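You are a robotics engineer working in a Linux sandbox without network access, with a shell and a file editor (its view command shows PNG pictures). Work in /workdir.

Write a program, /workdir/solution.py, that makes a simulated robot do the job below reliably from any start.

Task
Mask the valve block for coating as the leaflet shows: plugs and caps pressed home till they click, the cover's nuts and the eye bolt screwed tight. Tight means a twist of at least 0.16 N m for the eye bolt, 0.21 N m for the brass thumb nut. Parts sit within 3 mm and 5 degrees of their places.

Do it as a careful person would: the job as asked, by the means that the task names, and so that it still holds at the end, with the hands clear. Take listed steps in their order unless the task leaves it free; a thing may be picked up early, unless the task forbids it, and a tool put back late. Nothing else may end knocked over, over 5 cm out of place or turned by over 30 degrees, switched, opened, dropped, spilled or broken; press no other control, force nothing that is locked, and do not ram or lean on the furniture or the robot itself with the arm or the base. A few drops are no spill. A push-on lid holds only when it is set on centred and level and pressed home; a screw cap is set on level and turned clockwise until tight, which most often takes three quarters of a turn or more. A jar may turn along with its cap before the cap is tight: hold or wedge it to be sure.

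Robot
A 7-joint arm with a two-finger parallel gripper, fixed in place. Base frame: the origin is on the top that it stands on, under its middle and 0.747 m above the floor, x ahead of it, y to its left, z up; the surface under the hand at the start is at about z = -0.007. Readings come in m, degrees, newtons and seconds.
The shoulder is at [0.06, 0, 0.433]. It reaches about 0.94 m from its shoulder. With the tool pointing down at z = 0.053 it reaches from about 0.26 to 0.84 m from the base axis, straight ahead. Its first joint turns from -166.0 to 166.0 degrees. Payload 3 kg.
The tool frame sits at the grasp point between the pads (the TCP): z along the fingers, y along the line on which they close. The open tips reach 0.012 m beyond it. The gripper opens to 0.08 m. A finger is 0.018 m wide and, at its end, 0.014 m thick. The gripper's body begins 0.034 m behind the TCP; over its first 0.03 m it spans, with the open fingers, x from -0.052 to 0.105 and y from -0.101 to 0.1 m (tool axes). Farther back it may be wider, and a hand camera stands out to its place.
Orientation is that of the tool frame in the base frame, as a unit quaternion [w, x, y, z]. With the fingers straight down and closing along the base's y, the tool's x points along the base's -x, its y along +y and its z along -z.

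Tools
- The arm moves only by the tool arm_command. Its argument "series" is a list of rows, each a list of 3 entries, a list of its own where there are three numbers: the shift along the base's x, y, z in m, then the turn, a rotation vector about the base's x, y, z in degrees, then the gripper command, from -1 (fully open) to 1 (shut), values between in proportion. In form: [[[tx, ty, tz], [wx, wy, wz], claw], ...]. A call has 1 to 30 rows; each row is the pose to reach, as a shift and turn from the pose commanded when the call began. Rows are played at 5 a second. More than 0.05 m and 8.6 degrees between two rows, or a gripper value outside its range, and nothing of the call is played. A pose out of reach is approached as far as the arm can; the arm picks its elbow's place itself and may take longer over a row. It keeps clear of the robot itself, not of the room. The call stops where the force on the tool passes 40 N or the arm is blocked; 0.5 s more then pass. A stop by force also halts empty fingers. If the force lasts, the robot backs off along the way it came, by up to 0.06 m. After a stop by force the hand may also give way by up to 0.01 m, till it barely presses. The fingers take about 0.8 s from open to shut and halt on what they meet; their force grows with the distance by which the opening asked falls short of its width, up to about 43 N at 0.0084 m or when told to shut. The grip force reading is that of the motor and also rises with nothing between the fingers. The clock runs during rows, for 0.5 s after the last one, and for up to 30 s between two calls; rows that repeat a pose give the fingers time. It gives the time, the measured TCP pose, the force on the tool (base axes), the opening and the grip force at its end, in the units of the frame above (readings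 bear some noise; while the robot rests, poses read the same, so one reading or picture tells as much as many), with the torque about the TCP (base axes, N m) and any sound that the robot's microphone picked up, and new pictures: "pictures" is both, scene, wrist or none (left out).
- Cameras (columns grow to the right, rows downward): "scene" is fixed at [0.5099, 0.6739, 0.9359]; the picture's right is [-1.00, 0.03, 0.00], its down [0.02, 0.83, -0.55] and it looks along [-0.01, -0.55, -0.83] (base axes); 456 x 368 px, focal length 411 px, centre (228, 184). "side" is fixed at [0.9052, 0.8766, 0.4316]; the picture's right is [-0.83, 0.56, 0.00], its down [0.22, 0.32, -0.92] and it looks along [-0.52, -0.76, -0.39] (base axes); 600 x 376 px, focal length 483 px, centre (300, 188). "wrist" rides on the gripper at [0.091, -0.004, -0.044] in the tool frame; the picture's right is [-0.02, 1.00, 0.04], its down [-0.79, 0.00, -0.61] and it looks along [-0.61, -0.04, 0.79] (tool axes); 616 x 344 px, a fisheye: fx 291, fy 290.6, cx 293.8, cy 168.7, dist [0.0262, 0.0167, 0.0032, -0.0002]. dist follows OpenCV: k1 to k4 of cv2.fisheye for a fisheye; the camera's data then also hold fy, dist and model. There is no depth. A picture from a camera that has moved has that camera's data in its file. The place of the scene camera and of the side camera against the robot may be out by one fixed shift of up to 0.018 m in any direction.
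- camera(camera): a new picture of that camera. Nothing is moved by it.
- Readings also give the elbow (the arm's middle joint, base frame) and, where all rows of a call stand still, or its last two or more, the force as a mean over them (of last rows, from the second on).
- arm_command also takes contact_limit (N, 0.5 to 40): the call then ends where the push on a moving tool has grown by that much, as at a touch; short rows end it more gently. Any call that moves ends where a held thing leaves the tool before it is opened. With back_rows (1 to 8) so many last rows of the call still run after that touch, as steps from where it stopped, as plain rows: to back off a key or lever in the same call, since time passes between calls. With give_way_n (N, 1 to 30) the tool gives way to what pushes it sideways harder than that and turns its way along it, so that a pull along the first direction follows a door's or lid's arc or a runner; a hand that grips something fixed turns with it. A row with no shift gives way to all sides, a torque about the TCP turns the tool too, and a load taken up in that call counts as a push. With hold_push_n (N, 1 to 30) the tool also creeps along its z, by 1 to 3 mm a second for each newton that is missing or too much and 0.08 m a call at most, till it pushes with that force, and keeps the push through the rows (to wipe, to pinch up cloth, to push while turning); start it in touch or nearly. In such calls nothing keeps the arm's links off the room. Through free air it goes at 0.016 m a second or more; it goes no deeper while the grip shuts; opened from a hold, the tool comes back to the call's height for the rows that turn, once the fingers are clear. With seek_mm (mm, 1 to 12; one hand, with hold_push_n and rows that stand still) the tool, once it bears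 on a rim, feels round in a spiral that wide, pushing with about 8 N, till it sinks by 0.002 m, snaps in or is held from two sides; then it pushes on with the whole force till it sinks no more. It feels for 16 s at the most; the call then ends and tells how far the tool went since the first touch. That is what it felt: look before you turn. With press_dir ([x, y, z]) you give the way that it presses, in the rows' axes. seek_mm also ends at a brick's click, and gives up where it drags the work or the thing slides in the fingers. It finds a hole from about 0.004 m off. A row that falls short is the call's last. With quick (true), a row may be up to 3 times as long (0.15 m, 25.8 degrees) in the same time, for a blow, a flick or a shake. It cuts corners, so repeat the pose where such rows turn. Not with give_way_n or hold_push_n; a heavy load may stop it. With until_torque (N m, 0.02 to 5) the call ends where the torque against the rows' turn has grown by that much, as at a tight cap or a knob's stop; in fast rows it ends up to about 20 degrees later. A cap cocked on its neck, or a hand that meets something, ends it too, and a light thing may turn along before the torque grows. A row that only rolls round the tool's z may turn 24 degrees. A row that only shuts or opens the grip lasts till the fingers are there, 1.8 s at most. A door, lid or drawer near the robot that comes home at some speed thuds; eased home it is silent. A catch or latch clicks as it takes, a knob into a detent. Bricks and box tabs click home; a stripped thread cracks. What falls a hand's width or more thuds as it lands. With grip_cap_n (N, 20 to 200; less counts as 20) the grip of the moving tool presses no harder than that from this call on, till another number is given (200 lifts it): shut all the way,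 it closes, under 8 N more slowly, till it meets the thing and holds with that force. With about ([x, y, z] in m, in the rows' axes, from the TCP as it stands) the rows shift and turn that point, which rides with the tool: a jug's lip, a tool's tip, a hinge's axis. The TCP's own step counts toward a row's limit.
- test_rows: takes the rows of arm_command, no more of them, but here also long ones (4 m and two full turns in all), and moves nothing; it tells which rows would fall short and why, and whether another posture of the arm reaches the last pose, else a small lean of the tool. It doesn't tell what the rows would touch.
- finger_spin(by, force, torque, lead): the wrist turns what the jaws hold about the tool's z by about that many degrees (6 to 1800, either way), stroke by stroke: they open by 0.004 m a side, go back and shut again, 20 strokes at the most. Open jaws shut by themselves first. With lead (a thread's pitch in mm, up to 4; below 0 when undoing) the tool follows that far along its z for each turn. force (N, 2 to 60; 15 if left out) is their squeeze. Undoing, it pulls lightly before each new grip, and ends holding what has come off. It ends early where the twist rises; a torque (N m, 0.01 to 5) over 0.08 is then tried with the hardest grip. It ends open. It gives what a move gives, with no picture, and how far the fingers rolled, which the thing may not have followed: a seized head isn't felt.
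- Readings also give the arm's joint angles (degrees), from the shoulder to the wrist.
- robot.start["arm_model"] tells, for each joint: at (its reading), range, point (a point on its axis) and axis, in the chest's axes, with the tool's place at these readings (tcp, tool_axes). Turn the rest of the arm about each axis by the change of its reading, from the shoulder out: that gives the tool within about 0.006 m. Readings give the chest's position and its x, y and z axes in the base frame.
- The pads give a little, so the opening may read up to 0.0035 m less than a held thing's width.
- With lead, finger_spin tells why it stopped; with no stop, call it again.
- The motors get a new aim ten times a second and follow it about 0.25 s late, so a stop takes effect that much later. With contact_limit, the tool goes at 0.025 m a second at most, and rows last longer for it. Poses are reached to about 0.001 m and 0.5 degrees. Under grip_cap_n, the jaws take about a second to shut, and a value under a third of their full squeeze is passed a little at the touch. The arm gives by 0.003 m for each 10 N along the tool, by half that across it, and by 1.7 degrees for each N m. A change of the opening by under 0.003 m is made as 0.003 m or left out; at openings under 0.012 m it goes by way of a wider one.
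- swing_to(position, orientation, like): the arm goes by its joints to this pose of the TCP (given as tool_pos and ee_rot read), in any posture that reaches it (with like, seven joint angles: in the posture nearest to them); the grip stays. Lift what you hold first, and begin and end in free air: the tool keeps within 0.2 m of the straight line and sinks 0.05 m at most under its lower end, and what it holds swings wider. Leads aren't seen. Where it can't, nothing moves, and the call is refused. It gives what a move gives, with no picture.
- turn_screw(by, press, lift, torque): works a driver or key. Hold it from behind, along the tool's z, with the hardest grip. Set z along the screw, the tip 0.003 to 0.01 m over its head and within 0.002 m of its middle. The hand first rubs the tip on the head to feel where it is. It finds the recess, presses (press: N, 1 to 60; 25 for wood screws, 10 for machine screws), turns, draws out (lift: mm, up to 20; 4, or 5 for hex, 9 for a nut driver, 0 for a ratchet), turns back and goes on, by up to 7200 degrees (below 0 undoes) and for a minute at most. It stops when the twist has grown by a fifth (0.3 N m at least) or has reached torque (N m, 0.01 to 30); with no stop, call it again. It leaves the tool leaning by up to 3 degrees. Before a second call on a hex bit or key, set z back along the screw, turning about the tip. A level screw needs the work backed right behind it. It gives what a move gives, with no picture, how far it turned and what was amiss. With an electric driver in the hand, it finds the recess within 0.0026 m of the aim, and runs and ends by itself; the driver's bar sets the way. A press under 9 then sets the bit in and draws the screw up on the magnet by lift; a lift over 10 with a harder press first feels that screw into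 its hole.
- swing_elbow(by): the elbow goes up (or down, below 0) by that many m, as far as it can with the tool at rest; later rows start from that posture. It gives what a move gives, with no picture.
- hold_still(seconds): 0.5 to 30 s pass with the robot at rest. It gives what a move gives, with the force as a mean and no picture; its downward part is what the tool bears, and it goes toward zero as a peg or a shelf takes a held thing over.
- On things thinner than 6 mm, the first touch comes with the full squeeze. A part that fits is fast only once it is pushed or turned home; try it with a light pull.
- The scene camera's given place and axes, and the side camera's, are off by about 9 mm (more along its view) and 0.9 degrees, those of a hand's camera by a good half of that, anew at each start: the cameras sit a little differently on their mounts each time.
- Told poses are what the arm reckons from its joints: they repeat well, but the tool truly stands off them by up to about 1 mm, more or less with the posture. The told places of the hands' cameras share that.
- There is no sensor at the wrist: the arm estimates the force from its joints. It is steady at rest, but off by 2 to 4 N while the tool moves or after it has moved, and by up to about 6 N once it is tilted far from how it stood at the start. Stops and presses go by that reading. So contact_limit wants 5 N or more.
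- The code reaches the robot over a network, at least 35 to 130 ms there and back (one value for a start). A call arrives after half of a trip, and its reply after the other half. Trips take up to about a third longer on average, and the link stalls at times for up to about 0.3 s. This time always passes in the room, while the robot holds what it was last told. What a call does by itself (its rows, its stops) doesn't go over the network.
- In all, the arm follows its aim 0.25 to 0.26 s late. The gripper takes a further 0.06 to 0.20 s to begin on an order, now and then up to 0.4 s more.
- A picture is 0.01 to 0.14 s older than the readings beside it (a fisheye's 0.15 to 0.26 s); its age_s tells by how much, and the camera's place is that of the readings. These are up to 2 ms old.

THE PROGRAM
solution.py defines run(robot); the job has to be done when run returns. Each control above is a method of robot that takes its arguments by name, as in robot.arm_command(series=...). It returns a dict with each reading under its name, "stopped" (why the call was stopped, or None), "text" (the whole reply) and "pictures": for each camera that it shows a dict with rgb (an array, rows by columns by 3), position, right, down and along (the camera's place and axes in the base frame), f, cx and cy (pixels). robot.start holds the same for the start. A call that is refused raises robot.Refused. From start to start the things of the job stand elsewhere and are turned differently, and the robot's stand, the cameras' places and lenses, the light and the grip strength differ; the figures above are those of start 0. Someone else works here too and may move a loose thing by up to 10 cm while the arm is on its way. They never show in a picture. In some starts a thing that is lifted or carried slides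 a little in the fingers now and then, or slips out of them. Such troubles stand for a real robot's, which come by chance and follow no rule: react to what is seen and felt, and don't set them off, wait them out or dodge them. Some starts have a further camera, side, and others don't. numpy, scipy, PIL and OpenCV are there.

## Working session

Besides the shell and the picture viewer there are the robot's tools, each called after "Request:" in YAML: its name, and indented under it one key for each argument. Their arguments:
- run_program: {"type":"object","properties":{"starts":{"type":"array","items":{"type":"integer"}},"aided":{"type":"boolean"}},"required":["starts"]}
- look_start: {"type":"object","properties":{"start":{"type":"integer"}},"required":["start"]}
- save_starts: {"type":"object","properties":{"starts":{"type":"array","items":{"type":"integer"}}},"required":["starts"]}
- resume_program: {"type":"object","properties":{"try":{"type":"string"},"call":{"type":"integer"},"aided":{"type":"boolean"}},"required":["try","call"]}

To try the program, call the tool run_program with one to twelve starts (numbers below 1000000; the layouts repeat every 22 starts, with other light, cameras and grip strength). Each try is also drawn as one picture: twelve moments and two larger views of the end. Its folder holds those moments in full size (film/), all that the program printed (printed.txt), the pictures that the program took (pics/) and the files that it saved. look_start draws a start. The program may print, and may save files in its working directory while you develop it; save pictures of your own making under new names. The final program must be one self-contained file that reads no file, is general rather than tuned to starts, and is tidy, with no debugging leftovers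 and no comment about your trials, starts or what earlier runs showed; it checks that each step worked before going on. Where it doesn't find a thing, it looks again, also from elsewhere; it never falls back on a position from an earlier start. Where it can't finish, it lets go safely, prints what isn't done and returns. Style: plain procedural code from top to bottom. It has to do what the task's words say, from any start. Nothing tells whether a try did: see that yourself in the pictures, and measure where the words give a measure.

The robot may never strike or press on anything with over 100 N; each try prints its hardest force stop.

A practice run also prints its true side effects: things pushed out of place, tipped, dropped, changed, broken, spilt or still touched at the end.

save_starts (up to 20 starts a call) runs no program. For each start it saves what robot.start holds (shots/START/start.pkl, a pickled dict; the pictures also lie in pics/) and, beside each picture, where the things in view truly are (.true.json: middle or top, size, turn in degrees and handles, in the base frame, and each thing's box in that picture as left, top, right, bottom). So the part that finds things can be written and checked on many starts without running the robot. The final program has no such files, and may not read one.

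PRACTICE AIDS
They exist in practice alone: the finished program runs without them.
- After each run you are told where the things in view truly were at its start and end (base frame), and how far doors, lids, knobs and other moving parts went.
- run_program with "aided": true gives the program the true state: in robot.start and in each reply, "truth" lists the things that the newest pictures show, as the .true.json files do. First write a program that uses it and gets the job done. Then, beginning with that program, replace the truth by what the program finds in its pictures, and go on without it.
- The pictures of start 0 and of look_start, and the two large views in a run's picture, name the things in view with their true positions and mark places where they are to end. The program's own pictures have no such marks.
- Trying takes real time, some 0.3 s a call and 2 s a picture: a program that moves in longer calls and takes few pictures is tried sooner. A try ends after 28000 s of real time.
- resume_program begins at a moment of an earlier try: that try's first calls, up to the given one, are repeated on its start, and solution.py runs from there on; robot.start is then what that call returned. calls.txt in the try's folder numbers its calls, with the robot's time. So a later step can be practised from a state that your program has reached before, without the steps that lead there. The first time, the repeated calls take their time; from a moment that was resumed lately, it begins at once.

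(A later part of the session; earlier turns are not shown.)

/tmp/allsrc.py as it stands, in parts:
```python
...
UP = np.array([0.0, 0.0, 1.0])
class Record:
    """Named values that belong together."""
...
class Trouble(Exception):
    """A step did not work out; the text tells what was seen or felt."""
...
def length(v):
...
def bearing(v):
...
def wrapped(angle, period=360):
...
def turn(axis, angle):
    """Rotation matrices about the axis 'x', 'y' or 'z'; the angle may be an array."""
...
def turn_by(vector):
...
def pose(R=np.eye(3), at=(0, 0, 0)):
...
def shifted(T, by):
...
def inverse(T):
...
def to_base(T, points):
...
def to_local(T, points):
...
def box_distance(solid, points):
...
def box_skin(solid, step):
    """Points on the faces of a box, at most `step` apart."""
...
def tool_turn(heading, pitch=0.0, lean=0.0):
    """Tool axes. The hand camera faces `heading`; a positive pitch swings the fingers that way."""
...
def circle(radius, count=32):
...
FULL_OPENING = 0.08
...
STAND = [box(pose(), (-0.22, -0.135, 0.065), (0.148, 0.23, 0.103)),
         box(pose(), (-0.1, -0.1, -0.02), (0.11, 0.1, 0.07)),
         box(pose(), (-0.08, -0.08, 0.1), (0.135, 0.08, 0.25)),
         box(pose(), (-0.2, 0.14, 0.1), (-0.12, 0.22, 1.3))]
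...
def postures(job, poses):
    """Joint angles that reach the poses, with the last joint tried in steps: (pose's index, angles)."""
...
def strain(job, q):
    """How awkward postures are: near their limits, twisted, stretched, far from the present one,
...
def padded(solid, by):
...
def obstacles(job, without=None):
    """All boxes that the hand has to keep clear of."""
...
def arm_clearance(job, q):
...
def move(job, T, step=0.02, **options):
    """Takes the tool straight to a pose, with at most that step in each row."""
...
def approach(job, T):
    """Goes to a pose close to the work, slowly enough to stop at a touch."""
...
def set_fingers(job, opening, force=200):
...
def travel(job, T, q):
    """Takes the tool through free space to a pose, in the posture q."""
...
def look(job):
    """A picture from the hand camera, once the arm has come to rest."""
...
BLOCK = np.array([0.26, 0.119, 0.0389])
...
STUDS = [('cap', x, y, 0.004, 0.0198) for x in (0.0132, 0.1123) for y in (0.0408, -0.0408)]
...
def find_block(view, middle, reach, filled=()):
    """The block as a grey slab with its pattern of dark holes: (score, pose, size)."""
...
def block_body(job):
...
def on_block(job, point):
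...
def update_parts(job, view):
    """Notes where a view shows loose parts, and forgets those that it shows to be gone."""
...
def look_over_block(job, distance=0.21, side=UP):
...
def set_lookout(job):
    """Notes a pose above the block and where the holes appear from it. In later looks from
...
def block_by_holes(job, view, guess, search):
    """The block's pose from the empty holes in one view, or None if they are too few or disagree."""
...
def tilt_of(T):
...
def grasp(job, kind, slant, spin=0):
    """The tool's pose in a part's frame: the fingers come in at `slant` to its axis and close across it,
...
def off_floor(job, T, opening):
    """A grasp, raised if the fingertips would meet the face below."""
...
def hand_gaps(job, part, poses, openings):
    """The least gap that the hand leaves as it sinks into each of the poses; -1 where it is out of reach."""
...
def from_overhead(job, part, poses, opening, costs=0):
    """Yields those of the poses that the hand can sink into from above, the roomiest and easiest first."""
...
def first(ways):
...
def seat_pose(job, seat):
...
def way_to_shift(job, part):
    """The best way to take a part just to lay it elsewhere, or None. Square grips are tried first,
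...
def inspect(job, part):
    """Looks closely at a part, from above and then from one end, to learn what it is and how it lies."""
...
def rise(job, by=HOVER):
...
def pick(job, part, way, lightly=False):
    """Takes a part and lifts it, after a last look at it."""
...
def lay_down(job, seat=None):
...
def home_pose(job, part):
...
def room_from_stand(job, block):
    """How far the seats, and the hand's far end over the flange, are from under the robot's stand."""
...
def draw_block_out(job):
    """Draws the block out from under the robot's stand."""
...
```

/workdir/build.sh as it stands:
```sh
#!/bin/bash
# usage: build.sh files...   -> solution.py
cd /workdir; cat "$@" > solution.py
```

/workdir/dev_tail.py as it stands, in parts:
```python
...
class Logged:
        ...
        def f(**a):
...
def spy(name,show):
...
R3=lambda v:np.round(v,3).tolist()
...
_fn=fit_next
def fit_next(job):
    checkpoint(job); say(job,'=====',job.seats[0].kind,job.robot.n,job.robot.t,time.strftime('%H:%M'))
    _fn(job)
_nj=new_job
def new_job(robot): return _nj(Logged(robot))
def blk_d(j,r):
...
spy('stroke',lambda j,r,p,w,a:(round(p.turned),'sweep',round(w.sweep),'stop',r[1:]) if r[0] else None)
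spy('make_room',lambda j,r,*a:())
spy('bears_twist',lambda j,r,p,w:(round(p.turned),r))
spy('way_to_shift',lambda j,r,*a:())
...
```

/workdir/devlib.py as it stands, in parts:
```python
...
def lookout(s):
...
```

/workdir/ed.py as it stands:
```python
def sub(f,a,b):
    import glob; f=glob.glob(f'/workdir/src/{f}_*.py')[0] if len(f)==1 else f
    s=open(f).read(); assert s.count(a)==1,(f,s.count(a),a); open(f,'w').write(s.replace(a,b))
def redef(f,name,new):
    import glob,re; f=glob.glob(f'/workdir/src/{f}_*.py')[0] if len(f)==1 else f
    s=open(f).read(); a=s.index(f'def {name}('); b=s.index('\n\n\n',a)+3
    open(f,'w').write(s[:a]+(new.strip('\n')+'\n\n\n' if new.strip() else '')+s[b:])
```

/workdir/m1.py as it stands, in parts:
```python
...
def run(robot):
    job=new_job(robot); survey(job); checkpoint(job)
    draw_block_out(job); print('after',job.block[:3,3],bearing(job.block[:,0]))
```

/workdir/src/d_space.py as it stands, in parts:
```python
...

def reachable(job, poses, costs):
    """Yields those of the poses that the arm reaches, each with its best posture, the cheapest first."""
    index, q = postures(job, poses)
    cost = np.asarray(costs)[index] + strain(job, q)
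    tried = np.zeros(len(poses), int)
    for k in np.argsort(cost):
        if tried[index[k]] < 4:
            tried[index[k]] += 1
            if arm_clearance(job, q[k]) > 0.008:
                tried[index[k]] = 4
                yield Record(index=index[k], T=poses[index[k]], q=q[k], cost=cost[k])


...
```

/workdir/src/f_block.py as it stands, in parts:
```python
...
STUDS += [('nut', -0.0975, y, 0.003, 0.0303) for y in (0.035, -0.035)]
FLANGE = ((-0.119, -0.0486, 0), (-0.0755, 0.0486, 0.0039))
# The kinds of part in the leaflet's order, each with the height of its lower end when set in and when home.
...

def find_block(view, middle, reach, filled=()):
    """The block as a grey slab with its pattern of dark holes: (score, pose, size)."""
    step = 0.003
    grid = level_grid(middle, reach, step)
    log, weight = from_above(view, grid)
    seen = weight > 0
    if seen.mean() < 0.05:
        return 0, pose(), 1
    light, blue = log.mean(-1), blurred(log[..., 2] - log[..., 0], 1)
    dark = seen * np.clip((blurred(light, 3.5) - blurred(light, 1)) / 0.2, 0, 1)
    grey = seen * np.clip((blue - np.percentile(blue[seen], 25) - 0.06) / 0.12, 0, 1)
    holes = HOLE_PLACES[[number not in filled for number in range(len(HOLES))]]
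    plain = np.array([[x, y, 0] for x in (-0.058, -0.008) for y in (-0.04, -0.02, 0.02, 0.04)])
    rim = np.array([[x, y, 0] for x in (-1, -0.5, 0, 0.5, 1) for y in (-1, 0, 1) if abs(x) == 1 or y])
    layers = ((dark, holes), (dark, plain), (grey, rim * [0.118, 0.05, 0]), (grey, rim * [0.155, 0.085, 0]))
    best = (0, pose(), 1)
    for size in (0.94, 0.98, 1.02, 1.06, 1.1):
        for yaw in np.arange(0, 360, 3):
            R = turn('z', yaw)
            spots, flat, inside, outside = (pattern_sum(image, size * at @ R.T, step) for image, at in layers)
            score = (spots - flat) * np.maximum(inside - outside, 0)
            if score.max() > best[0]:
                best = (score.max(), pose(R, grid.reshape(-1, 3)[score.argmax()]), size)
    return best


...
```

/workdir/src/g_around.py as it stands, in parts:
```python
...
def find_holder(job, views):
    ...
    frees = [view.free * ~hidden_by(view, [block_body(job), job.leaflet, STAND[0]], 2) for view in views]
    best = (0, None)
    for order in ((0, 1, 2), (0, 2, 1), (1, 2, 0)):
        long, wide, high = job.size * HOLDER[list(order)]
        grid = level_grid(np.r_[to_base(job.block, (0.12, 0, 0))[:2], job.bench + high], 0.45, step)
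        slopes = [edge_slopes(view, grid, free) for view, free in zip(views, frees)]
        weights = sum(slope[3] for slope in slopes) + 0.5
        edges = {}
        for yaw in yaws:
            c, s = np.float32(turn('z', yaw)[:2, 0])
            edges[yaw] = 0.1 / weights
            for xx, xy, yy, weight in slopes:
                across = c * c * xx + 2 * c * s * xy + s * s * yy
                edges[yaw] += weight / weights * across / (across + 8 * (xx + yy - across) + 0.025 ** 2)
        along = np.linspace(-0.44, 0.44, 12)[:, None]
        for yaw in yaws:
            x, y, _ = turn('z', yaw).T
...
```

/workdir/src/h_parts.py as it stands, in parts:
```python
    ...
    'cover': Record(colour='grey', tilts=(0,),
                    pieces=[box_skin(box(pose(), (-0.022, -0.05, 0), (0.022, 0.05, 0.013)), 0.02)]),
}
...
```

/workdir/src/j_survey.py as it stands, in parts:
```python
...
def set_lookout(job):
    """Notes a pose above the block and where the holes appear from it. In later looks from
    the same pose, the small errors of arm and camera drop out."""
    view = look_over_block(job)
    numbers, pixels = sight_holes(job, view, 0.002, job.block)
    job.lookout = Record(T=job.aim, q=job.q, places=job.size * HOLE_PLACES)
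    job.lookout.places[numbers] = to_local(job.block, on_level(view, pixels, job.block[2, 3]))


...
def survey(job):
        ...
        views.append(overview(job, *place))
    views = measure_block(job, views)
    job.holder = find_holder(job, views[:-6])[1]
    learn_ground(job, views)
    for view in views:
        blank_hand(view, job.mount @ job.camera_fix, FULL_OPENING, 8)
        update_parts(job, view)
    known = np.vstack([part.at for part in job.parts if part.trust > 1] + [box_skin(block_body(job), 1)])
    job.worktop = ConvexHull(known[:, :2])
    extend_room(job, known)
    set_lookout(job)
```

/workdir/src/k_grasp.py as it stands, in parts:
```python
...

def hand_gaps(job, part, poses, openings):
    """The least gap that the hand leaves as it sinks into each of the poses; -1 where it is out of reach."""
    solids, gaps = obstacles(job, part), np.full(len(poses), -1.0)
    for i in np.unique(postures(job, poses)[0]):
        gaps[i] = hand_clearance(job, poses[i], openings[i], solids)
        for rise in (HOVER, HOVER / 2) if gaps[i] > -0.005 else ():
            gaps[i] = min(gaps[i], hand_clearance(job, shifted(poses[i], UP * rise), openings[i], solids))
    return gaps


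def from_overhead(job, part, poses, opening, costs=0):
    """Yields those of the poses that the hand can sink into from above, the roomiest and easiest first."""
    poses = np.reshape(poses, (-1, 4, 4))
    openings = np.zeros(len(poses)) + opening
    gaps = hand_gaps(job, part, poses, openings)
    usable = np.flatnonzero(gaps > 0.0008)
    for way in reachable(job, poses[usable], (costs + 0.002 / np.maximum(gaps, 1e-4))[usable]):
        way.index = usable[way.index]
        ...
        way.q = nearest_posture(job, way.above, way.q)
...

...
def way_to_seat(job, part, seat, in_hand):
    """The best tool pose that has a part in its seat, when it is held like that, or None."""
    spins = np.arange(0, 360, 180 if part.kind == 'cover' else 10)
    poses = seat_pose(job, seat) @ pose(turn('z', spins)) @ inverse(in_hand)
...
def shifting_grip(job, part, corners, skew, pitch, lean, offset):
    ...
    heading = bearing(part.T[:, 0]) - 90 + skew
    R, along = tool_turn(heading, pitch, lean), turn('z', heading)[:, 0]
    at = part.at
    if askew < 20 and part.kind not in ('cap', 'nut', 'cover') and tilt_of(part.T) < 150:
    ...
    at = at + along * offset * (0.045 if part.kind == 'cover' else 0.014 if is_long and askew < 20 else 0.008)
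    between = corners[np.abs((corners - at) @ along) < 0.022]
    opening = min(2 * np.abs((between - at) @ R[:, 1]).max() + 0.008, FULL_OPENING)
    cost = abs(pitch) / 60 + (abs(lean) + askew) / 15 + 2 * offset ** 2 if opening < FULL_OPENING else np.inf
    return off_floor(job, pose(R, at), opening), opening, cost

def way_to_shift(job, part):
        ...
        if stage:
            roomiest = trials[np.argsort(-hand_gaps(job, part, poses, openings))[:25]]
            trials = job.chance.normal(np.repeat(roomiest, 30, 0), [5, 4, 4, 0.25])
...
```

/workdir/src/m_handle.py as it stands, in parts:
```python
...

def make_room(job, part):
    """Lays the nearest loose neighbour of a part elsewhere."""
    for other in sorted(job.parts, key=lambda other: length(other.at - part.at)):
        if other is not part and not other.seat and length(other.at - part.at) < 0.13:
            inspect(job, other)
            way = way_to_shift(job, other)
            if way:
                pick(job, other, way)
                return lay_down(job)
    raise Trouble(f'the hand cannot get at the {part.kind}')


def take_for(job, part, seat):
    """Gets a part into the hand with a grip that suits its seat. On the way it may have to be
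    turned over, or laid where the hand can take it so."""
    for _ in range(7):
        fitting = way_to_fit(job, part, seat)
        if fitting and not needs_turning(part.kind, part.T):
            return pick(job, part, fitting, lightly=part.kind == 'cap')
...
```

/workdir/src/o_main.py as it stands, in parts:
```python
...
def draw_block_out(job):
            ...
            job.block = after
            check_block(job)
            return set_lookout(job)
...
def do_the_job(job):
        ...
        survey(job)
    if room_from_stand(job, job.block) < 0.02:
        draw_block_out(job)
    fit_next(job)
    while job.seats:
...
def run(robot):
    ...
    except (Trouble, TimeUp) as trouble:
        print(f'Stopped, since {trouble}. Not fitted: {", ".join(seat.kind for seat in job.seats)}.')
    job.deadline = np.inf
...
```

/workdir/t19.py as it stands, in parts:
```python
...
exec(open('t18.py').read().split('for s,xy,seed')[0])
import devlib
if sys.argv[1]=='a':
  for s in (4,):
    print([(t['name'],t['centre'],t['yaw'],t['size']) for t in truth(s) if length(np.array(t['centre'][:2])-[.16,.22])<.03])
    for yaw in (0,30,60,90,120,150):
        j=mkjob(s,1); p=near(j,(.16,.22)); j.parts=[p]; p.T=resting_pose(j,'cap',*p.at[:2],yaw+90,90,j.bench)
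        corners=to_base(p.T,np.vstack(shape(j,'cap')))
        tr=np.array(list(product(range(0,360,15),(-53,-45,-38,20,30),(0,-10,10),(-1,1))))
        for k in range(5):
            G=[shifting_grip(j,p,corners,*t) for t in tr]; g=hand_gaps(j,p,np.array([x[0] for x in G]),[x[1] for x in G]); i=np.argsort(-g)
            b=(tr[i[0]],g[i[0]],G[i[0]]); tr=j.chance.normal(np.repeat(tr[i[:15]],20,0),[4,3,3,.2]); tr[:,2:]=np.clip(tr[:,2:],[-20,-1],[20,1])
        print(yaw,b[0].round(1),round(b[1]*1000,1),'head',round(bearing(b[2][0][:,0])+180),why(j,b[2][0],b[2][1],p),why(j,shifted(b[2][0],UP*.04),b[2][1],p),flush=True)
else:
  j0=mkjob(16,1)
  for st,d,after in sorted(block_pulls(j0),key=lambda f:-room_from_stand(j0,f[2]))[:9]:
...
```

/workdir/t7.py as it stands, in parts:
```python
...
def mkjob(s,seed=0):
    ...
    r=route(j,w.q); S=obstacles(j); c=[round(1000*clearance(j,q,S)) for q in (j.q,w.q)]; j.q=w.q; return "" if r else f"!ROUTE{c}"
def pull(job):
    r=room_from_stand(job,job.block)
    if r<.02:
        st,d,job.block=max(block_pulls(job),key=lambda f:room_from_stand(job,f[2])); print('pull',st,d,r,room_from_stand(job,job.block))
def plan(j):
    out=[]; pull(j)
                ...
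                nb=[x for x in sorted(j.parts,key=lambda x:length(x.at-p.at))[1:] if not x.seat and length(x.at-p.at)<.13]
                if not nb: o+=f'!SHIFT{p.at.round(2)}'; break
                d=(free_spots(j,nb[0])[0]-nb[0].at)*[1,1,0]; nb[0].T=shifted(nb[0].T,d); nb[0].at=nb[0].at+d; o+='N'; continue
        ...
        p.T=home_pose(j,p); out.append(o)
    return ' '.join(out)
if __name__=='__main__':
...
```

```bash
cd /workdir; cat > e_.py <<'EOF'
from ed import *
for n in ('room_from_stand','block_pulls','draw_block_out'): redef('o',n,'')
open('src/lz_draw.py','w').write('''# ---------------------------------------------------------------- drawing the block along

def stand_gap(job, block, places):
    """How far places in the block's frame are from under the robot's stand."""
    return box_distance(padded(STAND[0], UP), to_base(block, job.size * np.array(places))).min()


def room_to_work(job, block):
    """The room, up to 0.025 m, that the stand leaves the hand as it turns over the studs or holds the cover."""
    return min(stand_gap(job, block, STUD_PLACES) - 0.04, stand_gap(job, block, (-0.2, 0, 0)), 0.025)


def displacement(job, block):
    """How far the block is from its first place, as a share of what is allowed."""
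    change = inverse(job.first_block) @ block
    return max(length(change[:3, 3]) / 0.05, abs(bearing(change[:, 0])) / 30)


def block_pulls(job, merit):
    """Yields ways to draw the block by a stud: (merit, the stud's foot, the pull, the block's pose after it)."""
    skin = to_local(job.block, box_skin(block_body(job), 0.04))
    loose = np.reshape([part.at for part in job.parts if not on_block(job, part.at)], (-1, 3))
    for stud, direction, far in product(job.size * STUD_PLACES, circle(1, 24), np.arange(0.01, 0.125, 0.01)):
        lever, pull = job.block[:3, :3] @ stud, far * direction
        R = turn_by(np.degrees(np.cross(lever, pull)) / (lever @ lever + (BLOCK[0] / 2) ** 2))
        after = pose(R @ job.block[:3, :3], job.block[:3, 3] + lever + pull - R @ lever)
        if all(box_distance(solid, to_base(after, skin)).min() > 0.008 for solid in (job.leaflet, job.holder)):
            jostled = np.all(np.abs(to_local(after, loose)) < job.size * BLOCK / 2 + 0.02, 1).sum()
            yield merit(after) - 0.05 * far - 0.005 * jostled, job.block[:3, 3] + lever, pull, after


def draw_block(job, merit):
    """Draws the block by a stud to where a function of its pose, in metres, is highest."""
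    heading, pitch = (v.ravel() for v in np.meshgrid(np.arange(0, 360, 15.0), [0, -20, -40]))
    pulls = [found for found in block_pulls(job, merit) if found[0] > merit(job.block)]
    solids = STAND + [padded(job.leaflet, 0.015), job.holder]
    for _, stud, pull, after in sorted(pulls, key=lambda found: -found[0])[:40]:
        grips = pose(tool_turn(heading, pitch), stud + UP * 0.022)
        clear = hand_gaps(job, solids, shifted(grips, pull), [0.028] * len(grips)) > 0.004
        costs = np.abs(wrapped(heading + 90 - bearing(pull), 180)) / 45 - pitch / 40
        way = first(from_overhead(job, None, grips[clear], 0.028, costs[clear]))
        if way:
            set_fingers(job, way.opening)
            travel(job, way.above, way.q)
            approach(job, way.T)
            set_fingers(job, 0)
            move(job, shifted(way.T, pull), 0.004)
            set_fingers(job, way.opening)
            place_block(job, after)
            rise(job)
            return check_block(job)
    raise Trouble('the block cannot be drawn to a better place')


def put_block_back(job):
    """Draws the block back towards its first place, but not so far that its parts meet the stand."""
    def merit(block):
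        return min(0.05 * (1 - displacement(job, block)), stand_gap(job, block, STUD_PLACES) - 0.016)

    for _ in range(4):
        if displacement(job, job.block) < 0.9:
            return
        draw_block(job, merit)
    raise Trouble('the block is not back in its place')


''')
sub('k','''def hand_gaps(job, part, poses, openings):''','''def hand_gaps(job, solids, poses, openings):''')
sub('k',"    solids, gaps = obstacles(job, part), np.full(len(poses), -1.0)","    gaps = np.full(len(poses), -1.0)")
sub('k',"gaps = hand_gaps(job, part, poses, openings)","gaps = hand_gaps(job, obstacles(job, part), poses, openings)")
sub('k',"-hand_gaps(job, part, poses, openings)","-hand_gaps(job, obstacles(job, part), poses, openings)")
sub('f',"FLANGE = ","STUD_PLACES = np.array([[x, y, 0] for _, x, y, _, _ in STUDS])\nFLANGE = ")
sub('f',"def find_block(view, middle, reach, filled=()):","def find_block(view, middle, reach, filled=(), yaws=range(0, 360, 3)):")
sub('f',"for yaw in np.arange(0, 360, 3):","for yaw in yaws:")
sub('j',"Record(T=job.aim, q=job.q, places=","Record(T=job.aim, q=job.q, block=job.block, places=")
redef('j','check_block','''
def place_block(job, block):
    """Takes note of a new pose of the block, with all that is in it."""
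    change, job.block = block @ inverse(job.block), block
    for part in job.parts:
        if part.seat:
            part.T, part.at = change @ part.T, to_base(change, part.at)


def check_block(job):
    """Looks whether the block has slid, and whether anything lies on it."""
    travel(job, job.lookout.T, job.lookout.q)
    view = look(job)
    block = block_by_holes(job, view, job.block, 0.004)
    yaws = bearing(job.block[:, 0]) + np.arange(-45, 46, 3)
    for place in ((0.3,), (0.25, (0, -0.3, 1)), (0.22, (0.3, 0, 1)), (0.4,)):
        if block is None:
            view = look_over_block(job, *place)
            block = block_by_holes(job, view, find_block(view, job.block[:3, 3], 0.3, job.filled, yaws)[1], 0.008)
    if block is None:
        raise Trouble('the holes of the block are not to be seen')
    place_block(job, block)
    update_parts(job, view)
    if length((block - job.lookout.block)[:3, 3]) > 0.02:
        set_lookout(job)
''')
sub('j',"    job.worktop = ConvexHull(known[:, :2])","    job.worktop, job.first_block = ConvexHull(known[:, :2]), job.block")
redef('m','make_room','''
def make_room(job, part):
    """Lays the nearest loose neighbour of a part elsewhere, or else draws the block away from it."""
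    def room(block):
        gap = box_distance(block_body(job), to_base(job.block, to_local(block, part.at)))
        return min(gap - 0.07, room_to_work(job, block))

    for other in sorted(job.parts, key=lambda other: length(other.at - part.at)):
        if other is not part and not other.seat and length(other.at - part.at) < 0.13:
            inspect(job, other)
            way = way_to_shift(job, other)
            if way:
                pick(job, other, way)
                return lay_down(job)
    if on_block(job, part.at):
        raise Trouble(f'the hand cannot get at the {part.kind}')
    draw_block(job, room)
''')
sub('o',"""    if room_from_stand(job, job.block) < 0.02:
        draw_block_out(job)
""","""    if room_to_work(job, job.block) < 0.015:
        draw_block(job, lambda block: room_to_work(job, block))
""")
sub('o',"""        fit_next(job)


def run""","""        fit_next(job)
    put_block_back(job)


def run""")
sub('o',"""Not fitted: {", ".join(seat.kind for seat in job.seats)}.""","""Not fitted: {", ".join(seat.kind for seat in job.seats) or "nothing"}.""")
s=open('t7.py').read(); a=s.index('def pull'); b=s.index('def plan')
s=s[:a]+'''import devlib
def fake_draw(j,f):
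    sv={n:getattr(devlib,n) for n in('set_fingers','travel','approach','move','rise','check_block')}
    for n in sv: setattr(devlib,n,lambda *a,**k:None)
    devlib.move=lambda j,T,*a:print('  drag to',T[:2,3],end=' ')
    devlib.approach=lambda j,T,*a:print('  from',T[:2,3],end=' ')
    try: f()
    except Trouble as e: print(e)
    for n in sv: setattr(devlib,n,sv[n])
    print('room',round(room_to_work(j,j.block),3),'disp',round(displacement(j,j.block),2),'gap',round(stand_gap(j,j.block,STUD_PLACES),3))
def pull(job):
    job.first_block=job.block
    if room_to_work(job,job.block)<.015: fake_draw(job,lambda:draw_block(job, lambda block: room_to_work(job, block)))
'''+s[b:]
s=s.replace("if not nb: o+=f'!SHIFT{p.at.round(2)}'; break","if not nb and 'D' not in o: o+='D'; fake_draw(j,lambda:make_room(j,p)); continue\n                if not nb: o+=f'!SHIFT{p.at.round(2)}'; break")
s=s.replace("    return ' '.join(out)","    if displacement(j,j.block)>.9: fake_draw(j,lambda:put_block_back(j))\n    return ' '.join(out)")
open('t7.py','w').write(s)
sub('dev_tail.py',"spy('make_room',lambda j,r,*a:())","spy('make_room',lambda j,r,*a:())\nspy('draw_block',lambda j,r,*a:(R3(j.block[:3,3]),round(bearing(j.block[:,0]),1),round(displacement(j,j.block),2)))")
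EOF
python3 e_.py && export OMP_NUM_THREADS=1 OPENBLAS_NUM_THREADS=1; (python3 t7.py "[4,12,16]" 2 > /tmp/a.txt 2>&1 & python3 t7.py "[4,16,3]" 3 > /tmp/b.txt 2>&1; wait); cat /tmp/a.txt /tmp/b.txt
```

```text
  from [0.3517 0.2411]   drag to [0.4017 0.2411] room 0.025 disp 0.98 gap 0.132
  from [0.4017 0.2411]   drag to [0.3517 0.2411] room 0.025 disp 0.01 gap 0.082
4 r0.38 re re bl bl bl gr grs caR90T8 caT14 casT8 caDR80T8 co nu298 nu298 ey298 67
Traceback (most recent call last):
  File "/workdir/t7.py", line 74, in <module>
    print(s,f'r{length(j.block[:2,3]):.2f}',plan(j),round(time.time()-t0),flush=True)
                                            ~~~~^^^
  File "/workdir/t7.py", line 44, in plan
    w=w or way_to_shift(j,p)
           ~~~~~~~~~~~~^^^^^
  File "/tmp/allsrc.py", line 1434, in way_to_shift
    grips = [(trial, *shifting_grip(job, part, corners, *trial)) for trial in trials]
                      ~~~~~~~~~~~~~^^^^^^^^^^^^^^^^^^^^^^^^^^^^
  File "/tmp/allsrc.py", line 1423, in shifting_grip
    opening = min(2 * np.abs((between - at) @ R[:, 1]).max() + 0.008, FULL_OPENING)
                      ~~~~~~~~~~~~~~~~~~~~~~~~~~~~~~~~~~~~^^
ValueError: zero-size array to reduction operation maximum which has no identity
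  from [0.3517 0.2411]   drag to [0.4017 0.2411] room 0.025 disp 0.98 gap 0.132
  from [0.4017 0.2411]   drag to [0.3517 0.2411] room 0.025 disp 0.01 gap 0.082
4 r0.38 res re bl bls blR78 grs grR84 caT12 casT8 casT8 caDR80T8 co nu298 nu298 eys298 79
  from [0.2635 0.2627]   drag to [0.3505 0.286 ] room 0.025 disp 1.72 gap 0.074
  from [0.413  0.3652]   drag to [0.3454 0.3834] room -0.009 disp 0.71 gap 0.031
16 r0.36 re res bls bl bls grR84 grs caT8 caT14 casT8 caT8 co nu110 nu298 eys298 42
3 r0.37 res re bls bls bls gr grs casT8 casT8 caT14 casT8 co nu298 nus298 eys298 83
```

```bash
cd /workdir && cat > e_.py <<'EOF'
from ed import *
sub('k',"""    between = corners[np.abs((corners - at) @ along) < 0.022]
    opening = min(2 * np.abs((between - at) @ R[:, 1]).max() + 0.008, FULL_OPENING)
""","""    across = np.abs((corners - at) @ R[:, 1])[np.abs((corners - at) @ along) < 0.022]
    opening = 2 * across.max() + 0.008 if len(across) else FULL_OPENING
""")
EOF
python3 e_.py; cat > t20.py <<'EOF'
from t7 import *
j=mkjob(3,2)
for seat in j.seats[:-1]:
    p=[p for p in j.parts if p.kind==seat.kind and not p.seat][0]; p.seat=seat; p.T=seat_pose(j,seat); p.T=home_pose(j,p)
p=[p for p in j.parts if not p.seat][0]; seat=j.seats[-1]
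for pitch in (35,42,48,53):
    held=grasp(j,p.kind,101-pitch); held[1,3]=(off_floor(j,p.T@held,.05)-p.T@held)[2,3]/p.T[2,1]
    poses=seat_pose(j,seat)@pose(turn('z',np.arange(0,360,10)))@held
    g=hand_gaps(j,obstacles(j,p),poses,[.044]*36); idx,q=postures(j,poses)
    print(pitch,[(int(i),round(1000*g[i]),int((idx==i).sum()),int(sum(arm_clearance(j,x)>.008 for x in q[idx==i]))) for i in np.flatnonzero(g>.0008)])
EOF
python3 t20.py; python3 t7.py "[12]" 2
```

```text
35 [(19, 1, 35, 0), (20, 1, 62, 0)]
42 [(19, 2, 38, 0), (20, 2, 60, 0), (21, 4, 102, 18)]
48 [(15, 4, 45, 0), (19, 3, 32, 0), (20, 2, 43, 0), (21, 5, 87, 20), (32, 4, 29, 29)]
53 [(4, 1, 19, 15), (15, 8, 30, 0), (18, 4, 16, 0), (19, 3, 26, 0), (20, 2, 42, 0), (21, 5, 68, 21), (32, 5, 29, 29)]
the block cannot be drawn to a better place
room 0.025 disp 0.0 gap 0.283
12 r0.56 re re bl bls bl grR86 gr caT14 caR90T8 caT8 casT8 coD!SHIFT[0.85 0.28 0.  ]! nu298 nu298 eys298 41
```

```bash
cd /workdir && cat > e_.py <<'EOF'
from ed import *
sub('k',"""    across = np.abs((corners - at) @ R[:, 1])[np.abs((corners - at) @ along) < 0.022]
    opening = 2 * across.max() + 0.008 if len(across) else FULL_OPENING
""","""    away = np.abs((corners - at) @ along)
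    between = (corners[away <= max(away.min(), 0.016)] - at) @ across
    at, opening = at + across * (between.max() + between.min()) / 2, np.ptp(between) + 0.008 + abs(lean) / 5000
""")
sub('k',"R, along = tool_turn(heading, pitch, lean), turn('z', heading)[:, 0]\n    at = part.at","at, (along, across, _) = part.at, turn('z', heading).T")
sub('k',"off_floor(job, pose(R, at), opening), opening, cost","off_floor(job, pose(tool_turn(heading, pitch, lean), at), opening), opening, cost")
sub('h',"(0.022, 0.05, 0.013)), 0.02)","(0.022, 0.05, 0.013)), 0.013)")
sub('k',"180 if part.kind == 'cover' else 10)","180 if part.kind == 'cover' else 7.5)")
redef('d','reachable','''
def reachable(job, poses, costs):
    """Yields those of the poses that the arm reaches, each with its best posture, the cheapest first."""
    index, q = postures(job, poses)
    cost, untried = np.asarray(costs)[index] + strain(job, q), np.ones(len(q), bool)
    for k in np.argsort(cost):
        if untried[k]:
            clear, same = arm_clearance(job, q[k]) > 0.008, np.flatnonzero(index == index[k])
            untried[same[clear | (np.abs(q[same] - q[k]).max(1) < 12)]] = False
            if clear:
                yield Record(index=index[k], T=poses[index[k]], q=q[k], cost=cost[k])
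''')
EOF
python3 e_.py; ./build.sh src/*.py dev_tail.py; export OMP_NUM_THREADS=1 OPENBLAS_NUM_THREADS=1; (python3 t7.py "[12,2]" 2 > /tmp/a.txt 2>&1 & python3 t7.py "[3]" 2 > /tmp/b.txt 2>&1; wait); cat /tmp/a.txt /tmp/b.txt
```

```text
12 r0.56 re re bl bls bl grR84 gr caT14 caR90T8 caT8 casT8 coR90 nu298 nu298 eys298 48
2 r0.49 res re blR15 bls bl grs grs casT8 caT8 caR90T8 caT8 co nu298 nus298 eys298 55
3 r0.37 res reR60 bls bls blR29 grs grR74 caT14 casT8 casT8 caR26T8 co nu298 nus298 ey298 83
```

```bash
cd /workdir && cat > e_.py <<'EOF'
from ed import *
redef('k','shifting_grip','''
def shifting_grip(job, part, corners, skew, pitch, lean, offset):
    """A grip on a part that is only to be laid elsewhere: the tool's pose, the opening and the cost.
    `skew` is its heading against the part's length, `offset` its place along that heading, from -1 to 1."""
    heading, lying = bearing(part.T[:, 0]) - 90 + skew, 20 < tilt_of(part.T) < 150
    askew = abs(wrapped(skew, 180)) if lying or part.kind == 'cover' else 0
    at, (along, across, _) = part.at, turn('z', heading).T
    if askew < 20 and part.kind not in ('cap', 'nut', 'cover') and tilt_of(part.T) < 150:
        at = to_base(part.T, UP * job.size * (0.0325 if part.kind == 'eye bolt' else 0.026))
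    reach = 0.035 if part.kind == 'cover' and askew < 40 else 0.014 if lying and askew < 20 else 0.008
    at = at + offset * reach * along
    between = np.r_[0, (corners[np.abs((corners - at) @ along) < 0.016] - at) @ across]
    at, opening = at + across * (between.max() + between.min()) / 2, np.ptp(between) + 0.008 + abs(lean) / 5000
    cost = abs(pitch) / 60 + (abs(lean) + min(askew, 110 - askew)) / 15 + 2 * offset ** 2
    T = off_floor(job, pose(tool_turn(heading, pitch, lean), at), opening)
    return T, opening, cost if opening < FULL_OPENING else np.inf
''')
EOF
python3 e_.py; ./build.sh src/*.py dev_tail.py; export OMP_NUM_THREADS=1 OPENBLAS_NUM_THREADS=1; (python3 t7.py "[12]" 2 > /tmp/a.txt 2>&1 & python3 t7.py "[4]" 2 > /tmp/b.txt 2>&1; wait); cat /tmp/a.txt /tmp/b.txt
```

```text
12 r0.56 re re bl bls bl grR84 gr caT14 caR90T8 caT8 casT8 coR29 nu298 nu298 eys298 49
  from [0.3517 0.2411]   drag to [0.4017 0.2411] room 0.025 disp 0.98 gap 0.132
  from [0.4017 0.2411]   drag to [0.3517 0.2411] room 0.025 disp 0.01 gap 0.082
4 r0.38 re re bl bl bl gr grs caR90T8 caT14 casT8 caDR80T8 co nu298 nu298 ey298 74
```

Request:
run_program:
  starts: [112,113,114,120,122,126]

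```text
start 112: the program ran to its end; ended at 1768 s after 1079 calls; force stops 0; side effects: none; picture: runs/046_start112/film.png
truly, at the start (base frame, m): flange cover middle [0.287, -0.007, -0.002], turned -30.0 degrees; red masking plug middle [0.498, -0.478, 0.004], turned 132.0 degrees; red masking plug middle [0.53, -0.553, 0.004], turned 13.0 degrees; blue masking plug middle [0.641, -0.575, 0.0], turned 6.0 degrees; blue masking plug middle [0.695, -0.403, 0.0], turned 25.0 degrees; blue masking plug middle [0.619, -0.388, 0.0], turned 139.0 degrees; green masking plug middle [0.4, -0.329, -0.001], turned -42.0 degrees; green masking plug middle [0.542, -0.618, -0.001], turned 135.0 degrees; yellow stud cap middle [0.266, -0.196, -0.001], turned -102.0 degrees; yellow stud cap middle [0.289, -0.341, -0.001], turned 68.0 degrees; yellow stud cap middle [0.138, -0.178, -0.001], turned 80.0 degrees; yellow stud cap middle [0.595, -0.573, -0.001], turned -80.0 degrees; brass thumb nut middle [0.296, -0.232, 0.0], turned 151.0 degrees; brass thumb nut middle [0.657, -0.508, 0.0], turned -144.0 degrees; eye bolt middle [0.317, -0.42, -0.001], turned -30.0 degrees; leaflet middle [0.694, -0.078, 0.134], turned -47.0 degrees
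truly, at the end (base frame, m): flange cover middle [0.37, -0.135, 0.041], turned 142.0 degrees; red masking plug middle [0.536, -0.264, 0.035], turned 20.0 degrees; red masking plug middle [0.484, -0.223, 0.035], turned -93.0 degrees; blue masking plug middle [0.458, -0.203, 0.035], turned -138.0 degrees; blue masking plug middle [0.486, -0.274, 0.035], turned 163.0 degrees; blue masking plug middle [0.508, -0.192, 0.035], turned -19.0 degrees; green masking plug middle [0.51, -0.243, 0.035], turned -122.0 degrees; green masking plug middle [0.46, -0.254, 0.035], turned -132.0 degrees; yellow stud cap middle [0.433, -0.235, 0.043], turned 114.0 degrees; yellow stud cap middle [0.482, -0.17, 0.043], turned -114.0 degrees; yellow stud cap middle [0.561, -0.231, 0.043], turned -125.0 degrees; yellow stud cap middle [0.512, -0.296, 0.043], turned 137.0 degrees; brass thumb nut middle [0.348, -0.163, 0.056], turned 6.0 degrees; brass thumb nut middle [0.391, -0.107, 0.056], turned 89.0 degrees; eye bolt middle [0.426, -0.174, 0.044], turned 79.0 degrees; valve block middle [0.447, -0.195, 0.026], turned -38.0 degrees
Trying again, since no cap is to be made out where one was seen.

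start 113: the program ran to its end; ended at 2142 s after 1279 calls; force stops 5, the hardest at 58 N; side effects: none; picture: runs/046_start113/film.png
truly, at the start (base frame, m): flange cover middle [0.413, 0.329, -0.001], turned 84.0 degrees; red masking plug middle [0.46, -0.387, 0.006], turned 141.0 degrees; red masking plug middle [0.271, -0.367, 0.006], turned -123.0 degrees; blue masking plug middle [0.139, -0.274, 0.002], turned 171.0 degrees; blue masking plug middle [0.221, -0.43, 0.002], turned -111.0 degrees; blue masking plug middle [0.407, -0.335, 0.002], turned -15.0 degrees; green masking plug middle [0.408, -0.536, 0.0], turned 161.0 degrees; green masking plug middle [0.27, -0.105, 0.0], turned 143.0 degrees; yellow stud cap middle [0.329, 0.104, 0.0], turned -122.0 degrees; yellow stud cap middle [0.224, 0.115, 0.0], turned -152.0 degrees; yellow stud cap middle [0.478, -0.44, 0.0], turned -135.0 degrees; yellow stud cap middle [0.161, -0.08, 0.0], turned 29.0 degrees; brass thumb nut middle [0.226, -0.254, 0.001], turned -119.0 degrees; brass thumb nut middle [0.174, -0.119, 0.001], turned -131.0 degrees; eye bolt middle [0.25, -0.53, 0.0], turned -72.0 degrees; plug holder middle [0.339, -0.364, 0.004], turned -88.0 degrees
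truly, at the end (base frame, m): flange cover middle [0.351, 0.013, 0.046], turned -86.0 degrees; red masking plug middle [0.366, -0.21, 0.039], turned -45.0 degrees; red masking plug middle [0.362, -0.139, 0.039], turned -41.0 degrees; blue masking plug middle [0.322, -0.177, 0.039], turned -158.0 degrees; blue masking plug middle [0.359, -0.104, 0.039], turned -163.0 degrees; blue masking plug middle [0.403, -0.137, 0.039], turned -90.0 degrees; green masking plug middle [0.364, -0.175, 0.039], turned -173.0 degrees; green masking plug middle [0.32, -0.142, 0.039], turned -173.0 degrees; yellow stud cap middle [0.323, -0.213, 0.049], turned -149.0 degrees; yellow stud cap middle [0.403, -0.101, 0.047], turned 82.0 degrees; yellow stud cap middle [0.316, -0.107, 0.047], turned -76.0 degrees; yellow stud cap middle [0.409, -0.207, 0.047], turned -62.0 degrees; brass thumb nut middle [0.389, 0.016, 0.061], turned 103.0 degrees; brass thumb nut middle [0.315, 0.011, 0.061], turned 112.0 degrees; eye bolt middle [0.361, -0.058, 0.048], turned -15.0 degrees; valve block middle [0.358, -0.09, 0.029], turned -86.0 degrees
Trying again, since the blue cannot be brought to its place in this grip.
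Trying again, since the blue cannot be brought to its place in this grip.
Trying again, since the hand could not rise: stopped in row 3: the held thing left the tool; the commanded pose is now the measured one.
Trying again, since the cap no longer lies as it did.
Trying again, since the hand could not rise: stopped in row 3: the held thing left the tool; the commanded pose is now the measured one.

start 114: the program ran to its end; ended at 1962 s after 1153 calls; force stops 10, the hardest at 45 N; side effects: none; picture: runs/046_start114/film.png
truly, at the start (base frame, m): flange cover middle [0.151, 0.466, 0.002], turned -60.0 degrees; red masking plug middle [0.652, -0.117, 0.008], turned -24.0 degrees; red masking plug middle [0.494, -0.146, 0.008], turned 116.0 degrees; blue masking plug middle [0.36, -0.079, 0.005], turned -43.0 degrees; blue masking plug middle [0.703, 0.034, 0.005], turned 93.0 degrees; blue masking plug middle [0.578, -0.072, 0.005], turned -93.0 degrees; green masking plug middle [0.596, 0.122, 0.003], turned 16.0 degrees; green masking plug middle [0.23, 0.144, 0.003], turned -128.0 degrees; yellow stud cap middle [0.232, 0.068, 0.003], turned 152.0 degrees; yellow stud cap middle [0.715, -0.127, 0.003], turned 2.0 degrees; yellow stud cap middle [0.291, 0.051, 0.003], turned -61.0 degrees; yellow stud cap middle [0.155, 0.222, 0.003], turned 37.0 degrees; brass thumb nut middle [0.071, 0.325, 0.004], turned 79.0 degrees; brass thumb nut middle [0.594, -0.13, 0.004], turned -92.0 degrees; eye bolt middle [0.385, -0.003, 0.003], turned -163.0 degrees; leaflet middle [0.542, 0.358, 0.122], turned -31.0 degrees
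truly, at the end (base frame, m): flange cover middle [0.264, 0.285, 0.045], turned -44.0 degrees; red masking plug middle [0.411, 0.142, 0.039], turned 2.0 degrees; red masking plug middle [0.365, 0.187, 0.039], turned 5.0 degrees; blue masking plug middle [0.362, 0.138, 0.039], turned -146.0 degrees; blue masking plug middle [0.392, 0.215, 0.039], turned -3.0 degrees; blue masking plug middle [0.342, 0.21, 0.039], turned 42.0 degrees; green masking plug middle [0.388, 0.165, 0.039], turned 36.0 degrees; green masking plug middle [0.339, 0.16, 0.039], turned -69.0 degrees; yellow stud cap middle [0.369, 0.238, 0.048], turned 123.0 degrees; yellow stud cap middle [0.439, 0.171, 0.046], turned -100.0 degrees; yellow stud cap middle [0.384, 0.114, 0.046], turned -7.0 degrees; yellow stud cap middle [0.314, 0.181, 0.046], turned -87.0 degrees; brass thumb nut middle [0.241, 0.261, 0.059], turned 21.0 degrees; brass thumb nut middle [0.288, 0.31, 0.059], turned -14.0 degrees; eye bolt middle [0.315, 0.242, 0.047], turned -15.0 degrees; valve block middle [0.333, 0.219, 0.029], turned -44.0 degrees
Trying again, since the blue is not seen to stand in its place.
Trying again, since a swing ended short: the held thing left the tool; the commanded pose is now the measured one.

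start 120: the program ran to its end; ended at 1886 s after 1122 calls; force stops 0; side effects: none; picture: runs/046_start120/film.png
truly, at the start (base frame, m): flange cover middle [0.269, 0.604, 0.0], turned 22.0 degrees; red masking plug middle [0.32, -0.105, 0.006], turned 14.0 degrees; red masking plug middle [0.171, 0.131, 0.006], turned 147.0 degrees; blue masking plug middle [0.42, -0.032, 0.003], turned 96.0 degrees; blue masking plug middle [0.232, 0.314, 0.003], turned 73.0 degrees; blue masking plug middle [0.236, -0.104, 0.003], turned 29.0 degrees; green masking plug middle [0.188, 0.328, 0.001], turned -129.0 degrees; green masking plug middle [0.223, -0.032, 0.001], turned 27.0 degrees; yellow stud cap middle [0.252, 0.171, 0.001], turned -164.0 degrees; yellow stud cap middle [0.249, 0.414, 0.001], turned 166.0 degrees; yellow stud cap middle [0.484, 0.54, 0.001], turned 175.0 degrees; yellow stud cap middle [0.176, 0.198, 0.001], turned 82.0 degrees; brass thumb nut middle [0.561, 0.591, 0.002], turned -155.0 degrees; brass thumb nut middle [0.163, -0.036, 0.002], turned -92.0 degrees; eye bolt middle [0.448, 0.057, 0.001], turned 166.0 degrees
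truly, at the end (base frame, m): flange cover middle [0.431, 0.439, 0.042], turned 77.0 degrees; red masking plug middle [0.386, 0.242, 0.036], turned -9.0 degrees; red masking plug middle [0.4, 0.304, 0.036], turned 5.0 degrees; blue masking plug middle [0.437, 0.296, 0.036], turned -70.0 degrees; blue masking plug middle [0.407, 0.335, 0.036], turned 22.0 degrees; blue masking plug middle [0.356, 0.282, 0.036], turned 141.0 degrees; green masking plug middle [0.393, 0.273, 0.036], turned -106.0 degrees; green masking plug middle [0.364, 0.313, 0.036], turned -1.0 degrees; yellow stud cap middle [0.369, 0.344, 0.044], turned -113.0 degrees; yellow stud cap middle [0.446, 0.326, 0.044], turned 155.0 degrees; yellow stud cap middle [0.347, 0.251, 0.044], turned -118.0 degrees; yellow stud cap middle [0.424, 0.233, 0.044], turned 65.0 degrees; brass thumb nut middle [0.399, 0.447, 0.057], turned -125.0 degrees; brass thumb nut middle [0.465, 0.432, 0.057], turned -4.0 degrees; eye bolt middle [0.42, 0.375, 0.044], turned -51.0 degrees; valve block middle [0.41, 0.348, 0.027], turned -103.0 degrees
Trying again, since a move ended short: the hand is held back.

start 122: the program ran to its end; ended at 1358 s after 875 calls; force stops 1, the hardest at 40 N; side effects: none; picture: runs/046_start122/film.png
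truly, at the start (base frame, m): flange cover middle [0.847, 0.283, 0.004], turned -26.0 degrees; red masking plug middle [0.512, 0.27, 0.01], turned 68.0 degrees; red masking plug middle [0.268, 0.106, 0.01], turned 165.0 degrees; blue masking plug middle [0.596, 0.351, 0.006], turned 16.0 degrees; blue masking plug middle [0.417, 0.352, 0.006], turned -179.0 degrees; blue masking plug middle [0.51, 0.372, 0.006], turned 171.0 degrees; green masking plug middle [0.206, 0.142, 0.005], turned 59.0 degrees; green masking plug middle [0.215, 0.328, 0.005], turned -175.0 degrees; yellow stud cap middle [0.606, 0.249, 0.005], turned 139.0 degrees; yellow stud cap middle [0.132, 0.314, 0.005], turned -166.0 degrees; yellow stud cap middle [0.857, 0.062, 0.005], turned -3.0 degrees; yellow stud cap middle [0.31, 0.348, 0.005], turned 41.0 degrees; brass thumb nut middle [0.393, 0.443, 0.006], turned -141.0 degrees; brass thumb nut middle [0.218, 0.508, 0.006], turned -119.0 degrees; eye bolt middle [0.341, 0.145, 0.005], turned -128.0 degrees; leaflet middle [0.525, -0.112, 0.138], turned 173.0 degrees
truly, at the end (base frame, m): flange cover middle [0.889, 0.271, 0.004], turned -12.0 degrees; red masking plug middle [0.449, 0.176, 0.041], turned 70.0 degrees; red masking plug middle [0.506, 0.147, 0.041], turned 54.0 degrees; blue masking plug middle [0.49, 0.114, 0.041], turned 52.0 degrees; blue masking plug middle [0.494, 0.195, 0.041], turned 16.0 degrees; blue masking plug middle [0.535, 0.133, 0.041], turned 45.0 degrees; green masking plug middle [0.478, 0.162, 0.041], turned 53.0 degrees; green masking plug middle [0.523, 0.181, 0.041], turned 14.0 degrees; yellow stud cap middle [0.518, 0.098, 0.049], turned -143.0 degrees; yellow stud cap middle [0.467, 0.211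, 0.049], turned -20.0 degrees; yellow stud cap middle [0.553, 0.169, 0.048], turned -165.0 degrees; yellow stud cap middle [0.431, 0.14, 0.048], turned -105.0 degrees; brass thumb nut middle [0.393, 0.443, 0.006], turned -141.0 degrees; brass thumb nut middle [0.218, 0.508, 0.006], turned -119.0 degrees; eye bolt middle [0.341, 0.145, 0.005], turned -128.0 degrees; valve block middle [0.547, 0.127, 0.031], turned 154.0 degrees
Trying again, since a swing ended short: the held thing left the tool; the commanded pose is now the measured one.
Trying again, since a swing ended short: the held thing left the tool; the commanded pose is now the measured one.
Trying again, since a swing ended short: the held thing left the tool; the commanded pose is now the measured one.
Trying again, since the cover no longer lies as it did.
Trying again, since the cover is not between the fingers.
Trying again, since the cover no longer lies as it did.
Trying again, since the cover no longer lies as it did.
Trying again, since the cover is not between the fingers.
Trying again, since the block cannot be drawn to a better place.
Trying again, since the block cannot be drawn to a better place.
Trying again, since the block cannot be drawn to a better place.
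Trying again, since the block cannot be drawn to a better place.
Trying again, since the block cannot be drawn to a better place.
Stopped, since no try with a cover has worked. Not fitted: cover, nut, nut, eye bolt.

start 126: the program ran to its end; ended at 496 s after 329 calls; force stops 1, the hardest at 42 N; side effects: mk block was pushed out of place; mk board was pushed out of place; picture: runs/046_start126/film.png
truly, at the start (base frame, m): flange cover middle [0.465, 0.032, 0.004], turned 141.0 degrees; red masking plug middle [0.359, 0.184, 0.01], turned -84.0 degrees; red masking plug middle [0.455, 0.588, 0.01], turned 7.0 degrees; blue masking plug middle [0.557, 0.561, 0.006], turned -125.0 degrees; blue masking plug middle [0.397, 0.206, 0.006], turned -8.0 degrees; blue masking plug middle [0.338, 0.244, 0.006], turned 80.0 degrees; green masking plug middle [0.222, 0.423, 0.005], turned -143.0 degrees; green masking plug middle [0.378, 0.543, 0.005], turned 150.0 degrees; yellow stud cap middle [0.226, 0.049, 0.005], turned -90.0 degrees; yellow stud cap middle [0.576, 0.247, 0.005], turned 15.0 degrees; yellow stud cap middle [0.447, 0.237, 0.005], turned -162.0 degrees; yellow stud cap middle [0.568, 0.357, 0.005], turned 165.0 degrees; brass thumb nut middle [0.333, 0.007, 0.006], turned -94.0 degrees; brass thumb nut middle [0.519, 0.184, 0.006], turned 110.0 degrees; eye bolt middle [0.469, 0.339, 0.005], turned 12.0 degrees; valve block middle [0.225, 0.284, 0.032], turned 43.0 degrees
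truly, at the end (base frame, m): flange cover middle [0.465, 0.032, 0.004], turned 141.0 degrees; red masking plug middle [0.316, 0.383, 0.042], turned 2.0 degrees; red masking plug middle [0.454, 0.603, 0.01], turned -85.0 degrees; blue masking plug middle [0.558, 0.588, 0.006], turned 126.0 degrees; blue masking plug middle [0.397, 0.206, 0.006], turned -8.0 degrees; blue masking plug middle [0.338, 0.244, 0.006], turned 80.0 degrees; green masking plug middle [0.222, 0.423, 0.005], turned -143.0 degrees; green masking plug middle [0.37, 0.543, 0.005], turned 175.0 degrees; yellow stud cap middle [0.226, 0.049, 0.005], turned -90.0 degrees; yellow stud cap middle [0.576, 0.247, 0.005], turned 15.0 degrees; yellow stud cap middle [0.447, 0.237, 0.005], turned -162.0 degrees; yellow stud cap middle [0.568, 0.357, 0.005], turned 165.0 degrees; brass thumb nut middle [0.333, 0.007, 0.006], turned -94.0 degrees; brass thumb nut middle [0.519, 0.184, 0.006], turned 110.0 degrees; eye bolt middle [0.469, 0.339, 0.005], turned 12.0 degrees; valve block middle [0.289, 0.344, 0.032], turned 56.0 degrees
h as was asked; the commanded pose now lies on the row's line, as far along as the tool got.
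While freeing the hand: a swing ended short: the force on the tool passed its limit at 42 N (the readings are from after the stop); the commanded pose is now the measured one.
Trying again, since a move ended short: stopped in row 6: the force on the tool changed by as much as was asked; the commanded pose now lies on the row's line, as far along as the tool got.
Trying again, since a move ended short: stopped in row 5: the force on the tool changed by as much as was asked; the commanded pose now lies on the row's line, as far along as the tool got.
Trying again, since a move ended short: stopped in row 5: the force on the tool changed by as much as was asked; the commanded pose now lies on the row's line, as far along as the tool got.
Trying again, since a move ended short: stopped in row 5: the force on the tool changed by as much as was asked; the commanded pose now lies on the row's line, as far along as the tool got.
Trying again, since a move ended short: stopped in row 5: the force on the tool changed by as much as was asked; the commanded pose now lies on the row's line, as far along as the tool got.
Trying again, since a move ended short: stopped in row 5: the force on the tool changed by as much as was asked; the commanded pose now lies on the row's line, as far along as the tool got.
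Trying again, since a move ended short: stopped in row 6: the force on the tool changed by as much as was asked; the commanded pose now lies on the row's line, as far along as the tool got.
Trying again, since a move ended short: stopped in row 5: the force on the tool changed by as much as was asked; the commanded pose now lies on the row's line, as far along as the tool got.
Trying again, since a move ended short: stopped in row 6: the force on the tool changed by as much as was asked; the commanded pose now lies on the row's line, as far along as the tool got.
Trying again, since a move ended short: stopped in row 6: the force on the tool changed by as much as was asked; the commanded pose now lies on the row's line, as far along as the tool got.
Trying again, since a move ended short: stopped in row 5: the force on the tool changed by as much as was asked; the commanded pose now lies on the row's line, as far along as the tool got.
Stopped, since no try with a red has worked. Not fitted: red, blue, blue, blue, green, green, cap, cap, cap, cap, cover, nut, nut, eye bolt.
```

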